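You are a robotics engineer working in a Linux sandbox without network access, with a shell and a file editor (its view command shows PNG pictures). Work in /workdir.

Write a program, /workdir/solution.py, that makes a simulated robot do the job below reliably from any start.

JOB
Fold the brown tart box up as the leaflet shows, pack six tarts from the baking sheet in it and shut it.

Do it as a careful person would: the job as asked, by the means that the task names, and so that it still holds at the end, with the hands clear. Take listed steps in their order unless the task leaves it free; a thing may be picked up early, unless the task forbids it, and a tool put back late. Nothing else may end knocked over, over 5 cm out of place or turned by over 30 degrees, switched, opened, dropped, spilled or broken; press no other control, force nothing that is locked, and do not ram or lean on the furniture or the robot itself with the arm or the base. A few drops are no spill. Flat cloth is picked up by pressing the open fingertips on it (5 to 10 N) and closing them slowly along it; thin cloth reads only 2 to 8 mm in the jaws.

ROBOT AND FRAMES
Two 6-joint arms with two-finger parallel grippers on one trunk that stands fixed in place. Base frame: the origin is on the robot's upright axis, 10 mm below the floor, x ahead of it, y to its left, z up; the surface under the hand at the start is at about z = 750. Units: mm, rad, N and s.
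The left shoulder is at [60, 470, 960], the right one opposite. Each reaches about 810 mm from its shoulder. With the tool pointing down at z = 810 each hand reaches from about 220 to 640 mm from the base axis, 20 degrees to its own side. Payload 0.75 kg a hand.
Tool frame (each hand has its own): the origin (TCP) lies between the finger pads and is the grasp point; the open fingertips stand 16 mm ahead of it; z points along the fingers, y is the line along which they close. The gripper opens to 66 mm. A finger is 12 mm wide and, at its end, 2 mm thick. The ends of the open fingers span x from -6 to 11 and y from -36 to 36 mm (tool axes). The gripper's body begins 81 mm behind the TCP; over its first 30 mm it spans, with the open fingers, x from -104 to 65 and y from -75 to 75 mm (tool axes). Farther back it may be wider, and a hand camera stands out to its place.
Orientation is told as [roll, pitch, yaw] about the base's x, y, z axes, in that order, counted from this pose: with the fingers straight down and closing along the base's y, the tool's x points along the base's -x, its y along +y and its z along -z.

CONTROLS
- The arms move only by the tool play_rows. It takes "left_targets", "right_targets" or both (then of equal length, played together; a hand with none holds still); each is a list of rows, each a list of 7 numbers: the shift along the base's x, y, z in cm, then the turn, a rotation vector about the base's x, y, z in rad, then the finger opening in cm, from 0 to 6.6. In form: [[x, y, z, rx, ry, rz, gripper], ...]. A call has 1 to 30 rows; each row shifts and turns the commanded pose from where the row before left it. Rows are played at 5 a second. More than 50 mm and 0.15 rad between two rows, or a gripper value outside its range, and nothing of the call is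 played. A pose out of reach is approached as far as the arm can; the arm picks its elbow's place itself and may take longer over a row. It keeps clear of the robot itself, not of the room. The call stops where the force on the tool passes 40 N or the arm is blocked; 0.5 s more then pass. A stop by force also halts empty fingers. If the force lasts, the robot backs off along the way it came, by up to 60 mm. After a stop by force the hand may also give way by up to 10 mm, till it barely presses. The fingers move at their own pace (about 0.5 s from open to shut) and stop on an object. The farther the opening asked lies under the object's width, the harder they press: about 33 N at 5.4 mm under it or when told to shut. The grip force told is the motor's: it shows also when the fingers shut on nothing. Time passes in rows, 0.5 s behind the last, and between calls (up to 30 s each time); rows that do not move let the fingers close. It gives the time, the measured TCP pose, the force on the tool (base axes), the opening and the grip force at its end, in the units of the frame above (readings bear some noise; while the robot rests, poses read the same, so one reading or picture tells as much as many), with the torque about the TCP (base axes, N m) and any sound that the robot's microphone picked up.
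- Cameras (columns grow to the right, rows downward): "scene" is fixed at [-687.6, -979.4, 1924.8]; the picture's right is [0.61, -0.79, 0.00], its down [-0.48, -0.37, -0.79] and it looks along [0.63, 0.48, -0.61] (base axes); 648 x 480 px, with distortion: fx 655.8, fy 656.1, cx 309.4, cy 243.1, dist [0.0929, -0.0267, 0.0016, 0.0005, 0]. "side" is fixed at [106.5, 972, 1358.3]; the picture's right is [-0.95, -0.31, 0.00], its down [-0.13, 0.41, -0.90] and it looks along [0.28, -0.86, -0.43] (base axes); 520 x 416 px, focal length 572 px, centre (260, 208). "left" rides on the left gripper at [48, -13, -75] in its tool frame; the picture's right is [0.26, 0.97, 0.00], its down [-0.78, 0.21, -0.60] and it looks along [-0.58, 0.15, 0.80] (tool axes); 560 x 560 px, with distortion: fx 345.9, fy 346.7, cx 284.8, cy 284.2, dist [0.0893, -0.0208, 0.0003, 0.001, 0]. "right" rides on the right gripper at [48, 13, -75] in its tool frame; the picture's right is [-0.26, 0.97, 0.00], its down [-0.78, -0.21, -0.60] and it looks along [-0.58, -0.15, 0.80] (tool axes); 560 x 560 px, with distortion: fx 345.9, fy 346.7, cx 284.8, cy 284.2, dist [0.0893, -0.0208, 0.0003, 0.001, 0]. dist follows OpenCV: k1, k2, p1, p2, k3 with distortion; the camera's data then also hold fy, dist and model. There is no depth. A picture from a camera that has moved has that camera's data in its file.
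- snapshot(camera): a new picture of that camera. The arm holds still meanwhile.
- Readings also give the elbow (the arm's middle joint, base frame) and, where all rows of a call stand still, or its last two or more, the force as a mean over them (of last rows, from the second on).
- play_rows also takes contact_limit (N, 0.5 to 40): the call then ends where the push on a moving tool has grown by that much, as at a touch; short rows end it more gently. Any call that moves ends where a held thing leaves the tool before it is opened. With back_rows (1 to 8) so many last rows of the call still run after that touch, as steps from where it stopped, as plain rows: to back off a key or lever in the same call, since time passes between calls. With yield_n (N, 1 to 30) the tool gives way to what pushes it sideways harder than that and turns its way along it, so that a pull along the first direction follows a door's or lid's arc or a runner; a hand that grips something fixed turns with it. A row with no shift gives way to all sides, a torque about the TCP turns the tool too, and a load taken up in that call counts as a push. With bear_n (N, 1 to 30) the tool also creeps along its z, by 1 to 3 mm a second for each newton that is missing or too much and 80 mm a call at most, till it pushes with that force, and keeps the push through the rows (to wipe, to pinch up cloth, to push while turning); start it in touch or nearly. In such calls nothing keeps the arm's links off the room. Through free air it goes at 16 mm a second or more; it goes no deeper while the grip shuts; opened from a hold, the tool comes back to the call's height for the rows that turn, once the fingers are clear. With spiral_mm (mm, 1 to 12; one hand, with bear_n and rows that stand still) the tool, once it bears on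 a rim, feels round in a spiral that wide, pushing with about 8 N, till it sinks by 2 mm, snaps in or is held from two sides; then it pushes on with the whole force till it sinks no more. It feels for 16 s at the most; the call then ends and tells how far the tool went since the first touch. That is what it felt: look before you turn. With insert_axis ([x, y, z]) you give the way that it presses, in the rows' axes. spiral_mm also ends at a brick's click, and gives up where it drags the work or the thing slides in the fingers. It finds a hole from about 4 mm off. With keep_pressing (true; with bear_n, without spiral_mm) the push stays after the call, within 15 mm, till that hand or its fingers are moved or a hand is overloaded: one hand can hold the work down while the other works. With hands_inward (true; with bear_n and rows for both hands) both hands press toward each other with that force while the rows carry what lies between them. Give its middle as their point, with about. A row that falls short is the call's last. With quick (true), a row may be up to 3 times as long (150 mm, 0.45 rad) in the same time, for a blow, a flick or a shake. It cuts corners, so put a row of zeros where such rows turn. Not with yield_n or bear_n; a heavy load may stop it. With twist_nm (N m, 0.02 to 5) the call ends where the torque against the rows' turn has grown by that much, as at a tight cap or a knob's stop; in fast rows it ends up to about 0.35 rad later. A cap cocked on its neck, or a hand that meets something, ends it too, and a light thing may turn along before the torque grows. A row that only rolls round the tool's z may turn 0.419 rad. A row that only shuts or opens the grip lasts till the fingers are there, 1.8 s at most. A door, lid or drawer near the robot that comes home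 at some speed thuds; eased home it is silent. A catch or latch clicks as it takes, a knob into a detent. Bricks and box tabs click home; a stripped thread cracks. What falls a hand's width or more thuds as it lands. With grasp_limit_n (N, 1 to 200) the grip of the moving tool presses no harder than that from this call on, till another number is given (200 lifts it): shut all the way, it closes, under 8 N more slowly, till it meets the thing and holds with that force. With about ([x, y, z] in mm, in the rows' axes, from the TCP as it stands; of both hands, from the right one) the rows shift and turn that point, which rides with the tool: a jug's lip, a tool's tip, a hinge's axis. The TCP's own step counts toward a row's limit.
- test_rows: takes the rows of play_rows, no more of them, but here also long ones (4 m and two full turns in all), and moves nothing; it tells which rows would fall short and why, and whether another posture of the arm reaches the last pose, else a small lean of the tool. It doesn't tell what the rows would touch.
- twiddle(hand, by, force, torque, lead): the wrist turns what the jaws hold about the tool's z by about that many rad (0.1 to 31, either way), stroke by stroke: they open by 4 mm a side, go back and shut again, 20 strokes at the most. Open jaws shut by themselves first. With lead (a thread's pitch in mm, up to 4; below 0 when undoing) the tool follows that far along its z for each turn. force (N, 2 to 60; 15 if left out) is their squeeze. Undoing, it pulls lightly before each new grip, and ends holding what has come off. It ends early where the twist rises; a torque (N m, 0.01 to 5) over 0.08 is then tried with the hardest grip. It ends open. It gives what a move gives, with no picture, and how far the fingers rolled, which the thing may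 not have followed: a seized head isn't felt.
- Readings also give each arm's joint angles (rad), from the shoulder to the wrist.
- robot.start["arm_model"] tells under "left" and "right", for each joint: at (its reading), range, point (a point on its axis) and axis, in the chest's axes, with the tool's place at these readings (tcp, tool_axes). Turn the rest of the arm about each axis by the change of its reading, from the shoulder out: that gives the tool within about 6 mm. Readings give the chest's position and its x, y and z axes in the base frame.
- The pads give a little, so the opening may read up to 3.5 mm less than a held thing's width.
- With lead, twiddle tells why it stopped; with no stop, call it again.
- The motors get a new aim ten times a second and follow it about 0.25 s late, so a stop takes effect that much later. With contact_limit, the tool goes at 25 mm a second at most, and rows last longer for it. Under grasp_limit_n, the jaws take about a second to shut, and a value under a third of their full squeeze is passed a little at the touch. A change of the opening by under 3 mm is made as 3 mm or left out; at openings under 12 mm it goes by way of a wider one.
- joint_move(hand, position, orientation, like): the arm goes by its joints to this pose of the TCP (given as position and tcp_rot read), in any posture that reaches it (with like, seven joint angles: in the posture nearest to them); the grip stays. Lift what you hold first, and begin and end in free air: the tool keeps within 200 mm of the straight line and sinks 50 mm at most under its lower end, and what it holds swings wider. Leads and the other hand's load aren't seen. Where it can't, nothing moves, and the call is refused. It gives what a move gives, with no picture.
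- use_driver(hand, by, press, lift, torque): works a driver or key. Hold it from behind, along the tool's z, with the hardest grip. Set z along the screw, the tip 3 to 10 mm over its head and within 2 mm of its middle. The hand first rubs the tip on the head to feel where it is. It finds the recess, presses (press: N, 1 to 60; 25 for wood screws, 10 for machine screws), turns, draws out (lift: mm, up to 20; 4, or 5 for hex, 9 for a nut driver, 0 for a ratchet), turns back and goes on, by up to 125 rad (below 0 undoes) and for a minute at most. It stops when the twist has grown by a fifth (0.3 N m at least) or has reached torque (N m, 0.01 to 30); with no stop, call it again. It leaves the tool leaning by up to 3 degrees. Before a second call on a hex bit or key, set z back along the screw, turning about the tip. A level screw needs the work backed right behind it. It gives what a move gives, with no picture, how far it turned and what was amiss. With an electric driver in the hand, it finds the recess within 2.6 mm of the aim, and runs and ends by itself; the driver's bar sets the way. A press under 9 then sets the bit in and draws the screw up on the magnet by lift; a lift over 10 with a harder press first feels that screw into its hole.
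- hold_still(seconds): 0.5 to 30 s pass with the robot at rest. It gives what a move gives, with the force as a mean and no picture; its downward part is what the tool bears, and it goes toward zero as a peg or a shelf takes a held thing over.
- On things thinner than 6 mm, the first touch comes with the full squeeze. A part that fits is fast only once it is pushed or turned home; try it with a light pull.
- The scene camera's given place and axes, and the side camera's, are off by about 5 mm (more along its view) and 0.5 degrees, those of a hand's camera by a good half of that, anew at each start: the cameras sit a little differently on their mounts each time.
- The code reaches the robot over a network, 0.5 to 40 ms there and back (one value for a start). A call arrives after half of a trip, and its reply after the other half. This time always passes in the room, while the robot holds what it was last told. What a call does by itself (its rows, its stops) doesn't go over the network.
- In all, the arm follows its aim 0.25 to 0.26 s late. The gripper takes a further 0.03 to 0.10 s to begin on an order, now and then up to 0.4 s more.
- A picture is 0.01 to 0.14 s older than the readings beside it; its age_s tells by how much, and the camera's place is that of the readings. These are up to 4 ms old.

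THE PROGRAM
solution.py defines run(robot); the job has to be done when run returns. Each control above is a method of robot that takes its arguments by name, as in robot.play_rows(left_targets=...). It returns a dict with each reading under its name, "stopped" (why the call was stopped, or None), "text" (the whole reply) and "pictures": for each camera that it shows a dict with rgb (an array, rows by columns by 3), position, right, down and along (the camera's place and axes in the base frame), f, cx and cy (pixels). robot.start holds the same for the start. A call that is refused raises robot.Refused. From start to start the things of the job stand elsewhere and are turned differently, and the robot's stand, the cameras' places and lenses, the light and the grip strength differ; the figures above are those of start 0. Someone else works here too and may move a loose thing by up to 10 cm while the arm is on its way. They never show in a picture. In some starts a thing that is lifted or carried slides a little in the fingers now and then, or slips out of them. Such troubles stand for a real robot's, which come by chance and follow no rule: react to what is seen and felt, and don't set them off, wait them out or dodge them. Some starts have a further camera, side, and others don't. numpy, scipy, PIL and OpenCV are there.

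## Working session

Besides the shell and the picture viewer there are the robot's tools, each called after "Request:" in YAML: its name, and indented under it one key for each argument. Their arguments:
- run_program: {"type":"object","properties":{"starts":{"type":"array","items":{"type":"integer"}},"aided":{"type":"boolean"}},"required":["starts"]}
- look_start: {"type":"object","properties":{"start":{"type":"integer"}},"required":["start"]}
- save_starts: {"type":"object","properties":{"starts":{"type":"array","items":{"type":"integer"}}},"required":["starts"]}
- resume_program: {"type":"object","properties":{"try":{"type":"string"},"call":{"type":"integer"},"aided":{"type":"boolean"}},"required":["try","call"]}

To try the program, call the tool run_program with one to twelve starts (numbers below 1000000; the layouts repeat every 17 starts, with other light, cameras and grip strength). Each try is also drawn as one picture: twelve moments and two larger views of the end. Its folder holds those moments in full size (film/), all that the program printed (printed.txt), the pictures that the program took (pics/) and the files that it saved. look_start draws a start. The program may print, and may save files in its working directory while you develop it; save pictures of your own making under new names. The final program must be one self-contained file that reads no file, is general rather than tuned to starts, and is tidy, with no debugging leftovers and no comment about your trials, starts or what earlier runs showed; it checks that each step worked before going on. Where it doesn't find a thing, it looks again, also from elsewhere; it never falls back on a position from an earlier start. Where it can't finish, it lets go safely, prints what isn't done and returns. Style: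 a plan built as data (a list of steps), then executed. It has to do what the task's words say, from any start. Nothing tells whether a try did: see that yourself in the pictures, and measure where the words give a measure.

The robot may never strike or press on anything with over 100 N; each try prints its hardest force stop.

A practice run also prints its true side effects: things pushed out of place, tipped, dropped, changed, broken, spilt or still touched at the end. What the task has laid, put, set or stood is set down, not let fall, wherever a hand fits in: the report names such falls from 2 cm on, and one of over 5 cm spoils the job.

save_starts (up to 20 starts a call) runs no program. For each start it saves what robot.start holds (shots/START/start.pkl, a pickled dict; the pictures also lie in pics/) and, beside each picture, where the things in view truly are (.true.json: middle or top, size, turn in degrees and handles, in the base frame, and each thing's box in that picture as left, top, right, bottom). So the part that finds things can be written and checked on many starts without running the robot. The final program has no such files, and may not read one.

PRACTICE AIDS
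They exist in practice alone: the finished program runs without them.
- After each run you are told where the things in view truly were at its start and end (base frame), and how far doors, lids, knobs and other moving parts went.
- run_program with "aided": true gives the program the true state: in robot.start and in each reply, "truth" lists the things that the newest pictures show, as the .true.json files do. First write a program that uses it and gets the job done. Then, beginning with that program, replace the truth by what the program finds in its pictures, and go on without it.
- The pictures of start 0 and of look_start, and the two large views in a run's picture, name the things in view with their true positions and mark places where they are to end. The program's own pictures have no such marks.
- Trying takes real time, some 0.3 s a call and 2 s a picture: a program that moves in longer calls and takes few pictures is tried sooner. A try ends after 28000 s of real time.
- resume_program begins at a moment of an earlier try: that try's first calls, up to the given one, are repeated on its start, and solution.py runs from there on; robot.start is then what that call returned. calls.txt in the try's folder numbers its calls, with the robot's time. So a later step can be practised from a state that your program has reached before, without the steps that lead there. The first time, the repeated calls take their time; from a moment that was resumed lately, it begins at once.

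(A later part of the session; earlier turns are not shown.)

Request:
run_program:
  starts: [23,31,32]
  aided: true

```text
start 23: the program ran to its end; ended at 273 s after 189 calls; force stops 0; side effects: none; picture: runs/080_start23/film.png
truly, at the start (base frame, mm): brown tart box middle [261.0, -219.0, 747.0], turned -179.0 degrees; tart middle [373.0, 194.0, 760.0], turned -57.0 degrees; brown tart box inside top [261.0, -221.0, 749.0], turned -179.0 degrees; tart middle [422.0, 251.0, 760.0], turned 17.0 degrees; tart middle [391.0, 80.0, 760.0], turned -94.0 degrees; tart middle [488.0, 194.0, 760.0], turned 54.0 degrees; tart middle [324.0, 137.0, 760.0], turned -131.0 degrees; tart middle [440.0, 137.0, 760.0], turned -20.0 degrees; brown tart box left front ear middle [392.0, -110.0, 747.0], turned to -0.0 degrees (shut 90.0, open 0.0); brown tart box front wall middle [260.0, -112.0, 747.0], turned to -0.0 degrees (shut 90.0, open 0.0); brown tart box wall top middle [259.0, -83.0, 747.0], turned to -0.0 degrees (shut 90.0, open 0.0); brown tart box inner wall middle [259.0, -55.0, 747.0], turned to -0.0 degrees (shut 90.0, open 0.0); brown tart box left side middle [393.0, -217.0, 747.0], turned to 0.0 degrees (shut 90.0, open 0.0); baking sheet middle [406.0, 166.0, 751.0], turned -41.0 degrees; brown tart box left back ear middle [395.0, -324.0, 747.0], turned to 0.0 degrees (shut 90.0, open 0.0); brown tart box back wall middle [263.0, -327.0, 747.0], turned to -0.0 degrees (shut 90.0, open 0.0)
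truly, at the end (base frame, mm): brown tart box middle [380.0, -147.0, 747.0], turned -180.0 degrees; tart middle [374.0, 210.0, 760.0], turned -54.0 degrees; brown tart box inside top [380.0, -149.0, 749.0], turned -180.0 degrees; tart middle [420.0, 269.0, 760.0], turned 20.0 degrees; tart middle [398.0, 97.0, 760.0], turned -91.0 degrees; tart middle [490.0, 215.0, 760.0], turned 57.0 degrees; tart middle [328.0, 150.0, 760.0], turned -128.0 degrees; tart middle [444.0, 156.0, 760.0], turned -17.0 degrees; brown tart box back wall middle [381.0, -254.0, 747.0], turned to 0.0 degrees (shut 90.0, open 0.0); brown tart box front wall middle [379.0, -40.0, 747.0], turned to 0.0 degrees (shut 90.0, open 0.0); brown tart box left side middle [512.0, -146.0, 750.0], turned to 5.1 degrees (shut 90.0, open 0.0); brown tart box right side middle [248.0, -148.0, 747.0], turned to 0.0 degrees (shut 90.0, open 0.0); brown tart box wall top middle [379.0, -11.0, 747.0], turned to 0.0 degrees (shut 90.0, open 0.0); brown tart box inner wall middle [378.0, 17.0, 747.0], turned to 0.0 degrees (shut 90.0, open 0.0); brown tart box left back ear middle [512.0, -253.0, 750.0], turned to 0.0 degrees (shut 90.0, open 0.0); brown tart box left front ear middle [511.0, -39.0, 750.0], turned to 0.0 degrees (shut 90.0, open 0.0)
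truly, parts that move: brown tart box left front ear turns from 90 (shut) to 0 (open) degrees: -0 at the start, -0 to -0 on the way, 0 at the end; brown tart box front wall turns from 90 (shut) to 0 (open) degrees: -0 at the start, -0 to -0 on the way, 0 at the end; brown tart box wall top turns from 90 (shut) to 0 (open) degrees: -0 at the start, -0 to -0 on the way, 0 at the end; brown tart box inner wall turns from 90 (shut) to 0 (open) degrees: -0 at the start, -0 to -0 on the way, 0 at the end; brown tart box left side turns from 90 (shut) to 0 (open) degrees: 0 at the start, 0 to 20.5 on the way, 5.1 at the end; brown tart box left back ear turns from 90 (shut) to 0 (open) degrees: 0 at the start, 0 to 0 on the way, 0 at the end; brown tart box back wall turns from 90 (shut) to 0 (open) degrees: -0 at the start, -0 to -0 on the way, 0 at the end; brown tart box lid turns from 90 (shut) to 0 (open) degrees: 0 at the start, 0 to 0 on the way, -0 at the end

start 31: the program ran to its end; ended at 520 s after 375 calls; force stops 1, the hardest at 40 N; side effects: none; picture: runs/080_start31/film.png
truly, at the start (base frame, mm): brown tart box middle [276.0, -85.0, 744.0], turned 166.0 degrees; tart middle [488.0, 234.0, 758.0], turned -17.0 degrees; brown tart box inside top [276.0, -87.0, 746.0], turned 166.0 degrees; tart middle [372.0, 255.0, 758.0], turned 20.0 degrees; tart middle [423.0, 186.0, 758.0], turned -54.0 degrees; tart middle [322.0, 324.0, 758.0], turned 94.0 degrees; tart middle [438.0, 303.0, 758.0], turned 57.0 degrees; tart middle [387.0, 372.0, 758.0], turned 131.0 degrees; brown tart box front wall middle [302.0, 19.0, 744.0], turned to -0.0 degrees (shut 90.0, open 0.0); brown tart box wall top middle [309.0, 47.0, 744.0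], turned to -0.0 degrees (shut 90.0, open 0.0); brown tart box inner wall middle [316.0, 74.0, 744.0], turned to -0.0 degrees (shut 90.0, open 0.0); brown tart box left front ear middle [431.0, -13.0, 744.0], turned to -0.0 degrees (shut 90.0, open 0.0); brown tart box left side middle [405.0, -117.0, 744.0], turned to 0.0 degrees (shut 90.0, open 0.0); baking sheet middle [405.0, 279.0, 748.0], turned 36.0 degrees; brown tart box back wall middle [250.0, -189.0, 744.0], turned to -0.0 degrees (shut 90.0, open 0.0); brown tart box left back ear middle [379.0, -221.0, 744.0], turned to 0.0 degrees (shut 90.0, open 0.0)
truly, at the end (base frame, mm): brown tart box middle [408.0, -82.0, 744.0], turned 169.0 degrees; tart middle [488.0, 234.0, 758.0], turned -17.0 degrees; brown tart box inside top [408.0, -84.0, 746.0], turned 169.0 degrees; tart middle [372.0, 255.0, 758.0], turned 20.0 degrees; tart middle [423.0, 186.0, 758.0], turned -54.0 degrees; tart middle [322.0, 324.0, 758.0], turned 94.0 degrees; tart middle [438.0, 303.0, 758.0], turned 57.0 degrees; tart middle [387.0, 372.0, 758.0], turned 131.0 degrees; brown tart box left back ear middle [517.0, -213.0, 748.0], turned to 0.0 degrees (shut 90.0, open 0.0); brown tart box left lid wing middle [486.0, -315.0, 744.0], turned to 0.0 degrees (shut 90.0, open 0.0); brown tart box back wall middle [387.0, -188.0, 744.0], turned to -0.0 degrees (shut 90.0, open 0.0); brown tart box left side middle [538.0, -108.0, 748.0], turned to 7.5 degrees (shut 90.0, open 0.0); brown tart box lid middle [367.0, -288.0, 744.0], turned to 0.0 degrees (shut 90.0, open 0.0); tart box leaflet middle [691.0, -110.0, 875.0], turned -90.0 degrees; brown tart box lid flap middle [348.0, -383.0, 744.0], turned to 0.0 degrees (shut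 90.0, open 0.0); baking sheet middle [405.0, 279.0, 748.0], turned 36.0 degrees
truly, parts that move: brown tart box front wall turns from 90 (shut) to 0 (open) degrees: -0 at the start, -0 to 0.1 on the way, 0 at the end; brown tart box wall top turns from 90 (shut) to 0 (open) degrees: -0 at the start, -0 to -0 on the way, -0 at the end; brown tart box inner wall turns from 90 (shut) to 0 (open) degrees: -0 at the start, -0 to -0 on the way, -0 at the end; brown tart box left front ear turns from 90 (shut) to 0 (open) degrees: -0 at the start, -0 to -0 on the way, -0 at the end; brown tart box left side turns from 90 (shut) to 0 (open) degrees: 0 at the start, 0 to 24.4 on the way, 7.5 at the end; brown tart box back wall turns from 90 (shut) to 0 (open) degrees: -0 at the start, -0 to -0 on the way, -0 at the end; brown tart box left back ear turns from 90 (shut) to 0 (open) degrees: 0 at the start, 0 to 0 on the way, 0 at the end; brown tart box lid turns from 90 (shut) to 0 (open) degrees: -0 at the start, -0 to -0 on the way, 0 at the end

start 32: the program ran to its end; ended at 449 s after 313 calls; force stops 0; side effects: none; picture: runs/080_start32/film.png
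truly, at the start (base frame, mm): brown tart box middle [346.0, -71.0, 735.0], turned 162.0 degrees; tart middle [367.0, 355.0, 749.0], turned 88.0 degrees; brown tart box inside top [346.0, -73.0, 737.0], turned 162.0 degrees; tart middle [274.0, 240.0, 749.0], turned -124.0 degrees; tart middle [426.0, 307.0, 749.0], turned 51.0 degrees; tart middle [333.0, 192.0, 749.0], turned -161.0 degrees; tart middle [320.0, 298.0, 749.0], turned 162.0 degrees; tart middle [380.0, 250.0, 749.0], turned 125.0 degrees; brown tart box right front ear middle [254.0, 72.0, 735.0], turned to -0.0 degrees (shut 90.0, open 0.0); brown tart box right side middle [220.0, -30.0, 735.0], turned to 0.0 degrees (shut 90.0, open 0.0); brown tart box front wall middle [379.0, 31.0, 735.0], turned to -0.0 degrees (shut 90.0, open 0.0); brown tart box wall top middle [388.0, 59.0, 735.0], turned to -0.0 degrees (shut 90.0, open 0.0); brown tart box inner wall middle [397.0, 86.0, 735.0], turned to -0.0 degrees (shut 90.0, open 0.0); brown tart box right back ear middle [188.0, -132.0, 735.0], turned to 0.0 degrees (shut 90.0, open 0.0); brown tart box back wall middle [313.0, -173.0, 735.0], turned to -0.0 degrees (shut 90.0, open 0.0); brown tart box left front ear middle [505.0, -9.0, 735.0], turned to -0.0 degrees (shut 90.0, open 0.0)
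truly, at the end (base frame, mm): brown tart box middle [404.0, -187.0, 736.0], turned 164.0 degrees; tart middle [367.0, 355.0, 749.0], turned 88.0 degrees; brown tart box inside top [404.0, -189.0, 737.0], turned 164.0 degrees; tart middle [274.0, 240.0, 749.0], turned -124.0 degrees; tart middle [426.0, 307.0, 749.0], turned 51.0 degrees; tart middle [333.0, 192.0, 749.0], turned -161.0 degrees; tart middle [320.0, 298.0, 749.0], turned 162.0 degrees; tart middle [380.0, 250.0, 749.0], turned 125.0 degrees; brown tart box left back ear middle [501.0, -327.0, 738.0], turned to 0.0 degrees (shut 90.0, open 0.0); brown tart box left lid wing middle [461.0, -425.0, 736.0], turned to 0.0 degrees (shut 90.0, open 0.0); brown tart box back wall middle [374.0, -290.0, 736.0], turned to 0.0 degrees (shut 90.0, open 0.0); brown tart box left side middle [531.0, -224.0, 738.0], turned to 5.0 degrees (shut 90.0, open 0.0); brown tart box lid middle [345.0, -388.0, 736.0], turned to -0.0 degrees (shut 90.0, open 0.0); baking sheet middle [350.0, 274.0, 739.0], turned 141.0 degrees; brown tart box lid flap middle [318.0, -482.0, 736.0], turned to 0.0 degrees (shut 90.0, open 0.0); brown tart box left front ear middle [561.0, -121.0, 738.0], turned to 0.0 degrees (shut 90.0, open 0.0)
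truly, parts that move: brown tart box right front ear turns from 90 (shut) to 0 (open) degrees: -0 at the start, -0 to 0.1 on the way, 0.1 at the end; brown tart box right side turns from 90 (shut) to 0 (open) degrees: 0 at the start, 0 to 26.6 on the way, 10.5 at the end; brown tart box front wall turns from 90 (shut) to 0 (open) degrees: -0 at the start, -0 to 0.1 on the way, 0.1 at the end; brown tart box wall top turns from 90 (shut) to 0 (open) degrees: -0 at the start, -0 to -0 on the way, -0 at the end; brown tart box inner wall turns from 90 (shut) to 0 (open) degrees: -0 at the start, -0 to -0 on the way, -0 at the end; brown tart box right back ear turns from 90 (shut) to 0 (open) degrees: 0 at the start, 0 to 0 on the way, 0 at the end; brown tart box back wall turns from 90 (shut) to 0 (open) degrees: -0 at the start, -0 to -0 on the way, 0 at the end; brown tart box left front ear turns from 90 (shut) to 0 (open) degrees: -0 at the start, -0 to -0 on the way, 0 at the end
```

```bash
cd /workdir; for r in runs/080*; do echo $r; grep '^~' $r/det.txt | cut -c1-220; done
```

```text
runs/080_start23
~ f 22 |a0.0 h0.5 g60.1 20 F7,3,26 y0.7 |a18.9 h0.3 g58.9 17 F14,6,25 y-0.1 |a19.8 h0.2 g58.9 18 F15,6,25 y-0.2 |a20.5 h0.3 g58.5 17 F16,5,24 y-0.3 SLIP
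~!! there is no room for the hands
~!! there is no room for the hands
~!! there is no room for the hands
~!! there is no room for the hands
runs/080_start31
~ f 22 |a0.1 h0.2 g63.5 19 F4,-1,24 y-0.2 |a22.6 h-0.2 g61.6 19 F12,6,26 y-1.3 |a23.5 h-0.2 g61.6 18 F11,4,27 y-1.3 |a24.4 h-0.2 g61.6 18 F12,8,26 y-1.2 SLIP
~ n 6 |a0.1 h0.3 g62.7 7 F3,0,26 y0.2 |a14.2 h0.6 g61.9 4 F9,-4,24 y-0.4 |a14.5 h0.6 g61.9 4 F9,-5,26 y-0.6 |a14.8 h0.6 g61.9 4 F6,3,27 y-0.7 SLIP
~!! stopped in row 1 (right hand): the force
~ n 14 |a0.9 h0.1 g62.7 13 F4,-4,24 y0.3 |a14.6 h0.7 g60.8 12 F11,-7,27 y-2.0 |a15.5 h0.8 g60.8 11 F10,-6,26 y-2.3 |a16.1 h1.0 g60.8 11 F10,-3,27 y-2.3 SLIP
~ n 6 |a2.0 h-0.8 g63.1 7 F5,-1,25 y-0.1 |a22.6 h-0.1 g61.6 5 F12,-6,28 y-3.4 |a23.7 h-0.2 g61.2 4 F12,-5,27 y-3.4 |a24.4 h-0.2 g61.2 5 F13,-7,28 y-3.5 held
runs/080_start32
~ f 22 |a0.3 h0.0 g58.1 22 F7,8,26 y0.5 |a18.8 h-0.2 g57.1 19 F12,11,24 y-0.6 |a19.4 h-0.2 g56.9 18 F14,12,24 y-0.8 |a20.1 h-0.2 g56.9 18 F12,11,23 y-1.1 SLIP
~ n 6 |a0.1 h0.7 g62.3 7 F4,-6,24 y-0.3 |a15.2 h0.8 g61.4 5 F9,-5,25 y-0.8 |a15.2 h0.9 g61.4 5 F9,-4,26 y-0.7 |a15.8 h1.0 g61.4 5 F10,-6,27 y-0.8 SLIP
~ n 22 |a1.0 h0.1 g61.9 22 F4,1,28 y0.0 |a14.8 h0.9 g54.7 14 F11,-5,26 y-1.5 |a15.4 h1.0 g54.7 14 F12,-5,27 y-1.4 |a16.0 h1.0 g54.7 14 F10,-5,26 y-1.6 SLIP
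~ n 14 |a1.9 h-0.3 g62.5 12 F4,-7,22 y-0.1 |a25.5 h-0.1 g58.7 14 F11,-8,27 y-1.7 |a26.1 h-0.2 g58.5 13 F10,-5,26 y-1.8 |a26.6 h-0.2 g58.3 13 F10,-6,26 y-1.7 held
```

```bash
cd /workdir; for s in 25 32 27; do echo $s; sed -n '/^-- 14/,$p' runs/071_start$s/det.txt | grep -v glance | head -34 | tail -n 24 | sed 's/ z \[[^]]*\]//; s/\. / /g; s/\.\]/]/g; s/  */ /g' | cut -c1-140; done
```

```text
25
 #611 r1 [106 1 23] e [ 0 1 -0] F [ 2 -0 4] g 45/45 0 
 #612 r2 [104 1 21] e [-2 1 -3] F [-10 -1 4] g 2/0 20 FFE=85 FS=89 box=(444,-325,12)
 #613 r3 [112 45 22] e [-2 -0 -2] F [-11 -2 2] g 2/0 20 FFE=86 FS=90 box=(441,-241,-9)
 #615 r4 [112 45 22] e [-2 -0 -2] F [-9 -2 2] g 45/45 0 FFE=82 FS=88
 #616 r5 [113 46 82] e [-1 2 -2] F [ 1 -0 -6] g 45/45 0 
#622 look [ 437 -242] -9 561/587 off [-3 -2] -0 c1=33(34) c2=23(8) c3=67(82)
 #625 l0 [-97 199 193] e [-0 -0 1] F [-6 4 3] g 0/0 26 
 #626 r1 [ 10 105 75] e [-2 1 -1] F [1 2 3] g 66/66 0 
 #629 r2 [ 10 104 13] e [-2 -0 -2] F [1 2 4] g 66/66 0 
 #630 r3 [12 96 2] e [ 0 -0 1] F [-4 -5 14] g 66/66 0 O [0 0 1.2]
 #631 r4 [12 97 2] e [ 0 2 -0] F [ 1 6 13] g 63/62 0 
 #632 r5 [ 9 81 17] e [-3 -2 -2] F [ 3 8 15] g 45/44 0 c1=83 NFE=89 NS=85 FFE=88 FS=84 box=(440,-247,-8)
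 #633 l6 [-74 56 75] e [-2 2 -4] F [-7 6 4] g 0/0 26 
 #634 l7 [-72 52 54] e [ 0 -2 2] F [-5 7 18] g 0/0 25 c2=12 c3=100
 #635 r8 [10 82 19] e [-2 -1 1] F [3 1 6] g 51/52 0 
 #636 r9 [ 11 38 166] e [-1 -0 -2] F [ 1 1 -6] g 66/66 0 c1=79 NFE=88 box=(430,-257,-14)
 #637 r10 [ 61 73 113] e [-1 -2 -3] F [-11 -9 -1] g 59/58 0 c3=101
 !! back off: Stopped('the box has moved')
#648 look [ 457 -240] -3 9/501 off [193 -60] 59 c1=79(45) c2=70(8) c3=90(83)
#663 look [415 -43] -64 174/401 off [ 0 -4] -2 c1=29(45) c2=18(8) c3=64(83)
#678 look [414 -44] -63 156/360 off [ 0 -5] -1 c1=31(45) c2=17(8) c3=62(83)
#694 look [414 -42] -63 188/404 off [-2 -4] -1 c1=33(45) c2=16(8) c3=62(83)
FAILED the box is not to be seen
end #703 t=1387 real 1221 cpu 164
32
 #894 r1 [ -1 104 8] e [-1 -1 -2] F [-1 1 3] g 66/66 0 
 #895 r2 [-0 98 1] e [-0 -0 -0] F [-6 -6 14] g 65/66 0 O [ 0 0 -0.2]
 #896 r3 [-1 99 1] e [-1 2 -0] F [-1 2 20] g 62/62 1 
 #897 r4 [-3 82 17] e [-3 -2 -3] F [ 5 9 17] g 42/44 0 NFE=89 c1=85 FFE=92 FS=77 box=(438,-248,-8)
 #899 r6 [-1 88 23] e [-1 -1 -1] F [-6 -4 7] g 59/60 0 NFE=88 c1=59 FFE=80 box=(439,-249,-8)
 #900 r7 [ 1 101 76] e [ 1 1 -1] F [-7 -8 -1] g 66/66 0 c1=45 FFE=79 box=(440,-249,-8)
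#906 look [ 441 -246] -8 539/580 off [0 3] -0 c1=41(45) c2=49(12) c3=45(76)
 #909 l0 [-98 201 190] e [-1 2 -2] F [-6 6 2] g 0/0 18 
 #910 r1 [13 97 81] e [ 1 -0 -0] F [-7 -7 0] g 66/66 0 
 #913 r2 [11 94 15] e [-1 -3 -3] F [1 1 5] g 66/66 0 
 #914 r3 [11 90 1] e [-1 1 -0] F [-3 -4 16] g 65/66 0 O [ 0 0 -0.2]
 #915 r4 [11 91 1] e [-1 3 -0] F [ 2 6 17] g 62/62 0 
 #916 r5 [ 9 80 10] e [-3 2 -1] F [ 5 9 14] g 46/45 0 c1=76 FFE=85 FS=75 box=(439,-251,-8)
 #917 r6 [ 8 76 18] e [-4 -1 -2] F [ 3 9 24] g 51/53 0 NFE=89 c1=84 c3=74 FFE=94 FS=76 box=(439,-253,-7)
 #918 l7 [-74 54 77] e [-2 -0 -2] F [-8 8 4] g 0/0 19 
 #919 l8 [-72 50 61] e [-0 -4 9] F [ 2 -4 16] g 0/0 20 c1=87 c2=11 c3=79 FFE=98 FS=77
 #920 r9 [10 79 22] e [-2 1 1] F [ 1 1 14] g 59/61 0 c3=82 FS=78
 #921 r10 [ 13 27 165] e [1 1 0] F [ 1 1 -6] g 66/66 0 c1=86 c2=12 c3=88 FFE=97 FS=80 box=(439,-253,-8)
 #922 r11 [ 62 74 112] e [-0 -0 -2] F [-11 -9 0] g 58/58 0 c2=13 c3=91 FFE=96 FS=82
 #925 r12 [63 70 50] e [ 1 1 14] F [ 0 0 25] g 42/41 3 c1=81 c2=20 FFE=90 FS=84 box=(440,-254,-7)
#926 TEXT stopped in row 8 (left hand): the force on the tool passed its limit at 40 N (the readings are from after the stop); the commanded
 !! back off: Stopped('stopped in row 8 (left hand): the force on the tool passed its limit at 40 N (the readings are from after the stop); 
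#937 look [ 420 -257] -16 14/532 off [ 140 -392] 5 c1=47(48) c2=49(12) c3=44(82) NFE=95(88)
#952 look [ 420 -257] -16 15/540 off [ 140 -392] 5 c1=48(48) c2=49(12) c3=44(82) NFE=95(88)
27
 #771 r1 [13 96 87] e [1 1 0] F [ -6 -11 -0] g 66/66 0 
 #774 r2 [14 96 22] e [2 1 1] F [2 2 2] g 66/66 0 
 #775 r3 [14 89 2] e [2 2 1] F [ 3 5 13] g 62/62 0 O [0 0 1.3]
 #776 r4 [14 89 3] e [2 2 0] F [ 4 8 16] g 63/62 0 
 #777 r5 [13 85 6] e [ 1 1 -0] F [ 5 12 12] g 55/56 0 c1=50 FS=85 box=(424,-220,-16)
 #778 r6 [12 79 8] e [ 0 -1 -1] F [ 5 13 16] g 50/51 0 c1=61 FFE=85 FS=84 box=(423,-223,-16)
 #779 r7 [11 77 17] e [-1 -2 -1] F [ 4 11 19] g 53/55 0 c1=74 FFE=87 NFE=87 box=(423,-224,-15)
 #780 r8 [11 75 21] e [-1 -2 -2] F [ 2 9 20] g 54/56 0 c1=81 FFE=88 NFE=88 NS=82
 #781 l9 [-73 54 77] e [-1 0 -2] F [-0 1 4] g 0/0 26 
 #782 l10 [-72 52 52] e [ 0 -2 0] F [-1 1 17] g 0/0 25 c2=24 c3=89 NS=84 box=(423,-224,-16)
 #783 r11 [12 78 25] e [0 0 2] F [0 1 6] g 63/64 0 
 #784 r12 [ 14 26 166] e [2 1 0] F [-0 0 -6] g 66/66 0 c2=26 c3=88
 #785 r13 [ 64 76 115] e [ 2 2 -1] F [-12 -12 -1] g 59/58 0 
 #788 r14 [64 74 44] e [2 5 6] F [-5 -6 8] g 41/41 0 c1=84 c2=28 c3=101 FFE=89 FS=87 NFE=89 NS=87 box=(425,-222,-14,3)
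 #789 l15 [-121 220 142] e [ 1 1 -2] F [ 8 -5 -5] g 0/0 26 c3=102 FS=88 NS=88 box=(424,-218,-15)
 #790 r16 [63 70 35] e [1 4 3] F [11 13 -4] g 33/33 2 c1=86 c2=29 c3=110
 #791 r17 [65 73 33] e [3 4 7] F [ 9 9 -1] g 31/32 2 c1=88 c2=30 c3=115 box=(426,-218,-15)
 #792 r18 [65 75 22] e [3 3 4] F [2 1 7] g 28/29 2 c1=90 c2=33 c3=124 FFE=90 NFE=90 NS=87 box=(426,-216,-15)
#793 TEXT stopped in row 1 (right hand): the held thing left the tool; the commanded pose is now the measured one
 #794 r19 [64 75 20] e [2 1 3] F [ 6 7 -0] g 25/25 4 c2=37 FBE=83 box=(425,-217,-15)
#795 TEXT stopped in row 1 (right hand): the held thing left the tool; the commanded pose is now the measured one
 #796 r20 [62 76 16] e [-0 -1 0] F [10 11 -2] g 20/20 4 c2=46 c3=122 NS=88 box=(423,-218,-15)
 #797 r21 [63 79 14] e [ 1 -1 -1] F [-6 -6 5] g 16/12 12 c1=91 c2=48 c3=125 box=(424,-216,-15)
 #798 r22 [62 79 14] e [ 0 -0 -1] F [-5 -7 5] g 9/0 33 c2=57 c3=122 FS=89 box=(423,-218,-15,1)
```

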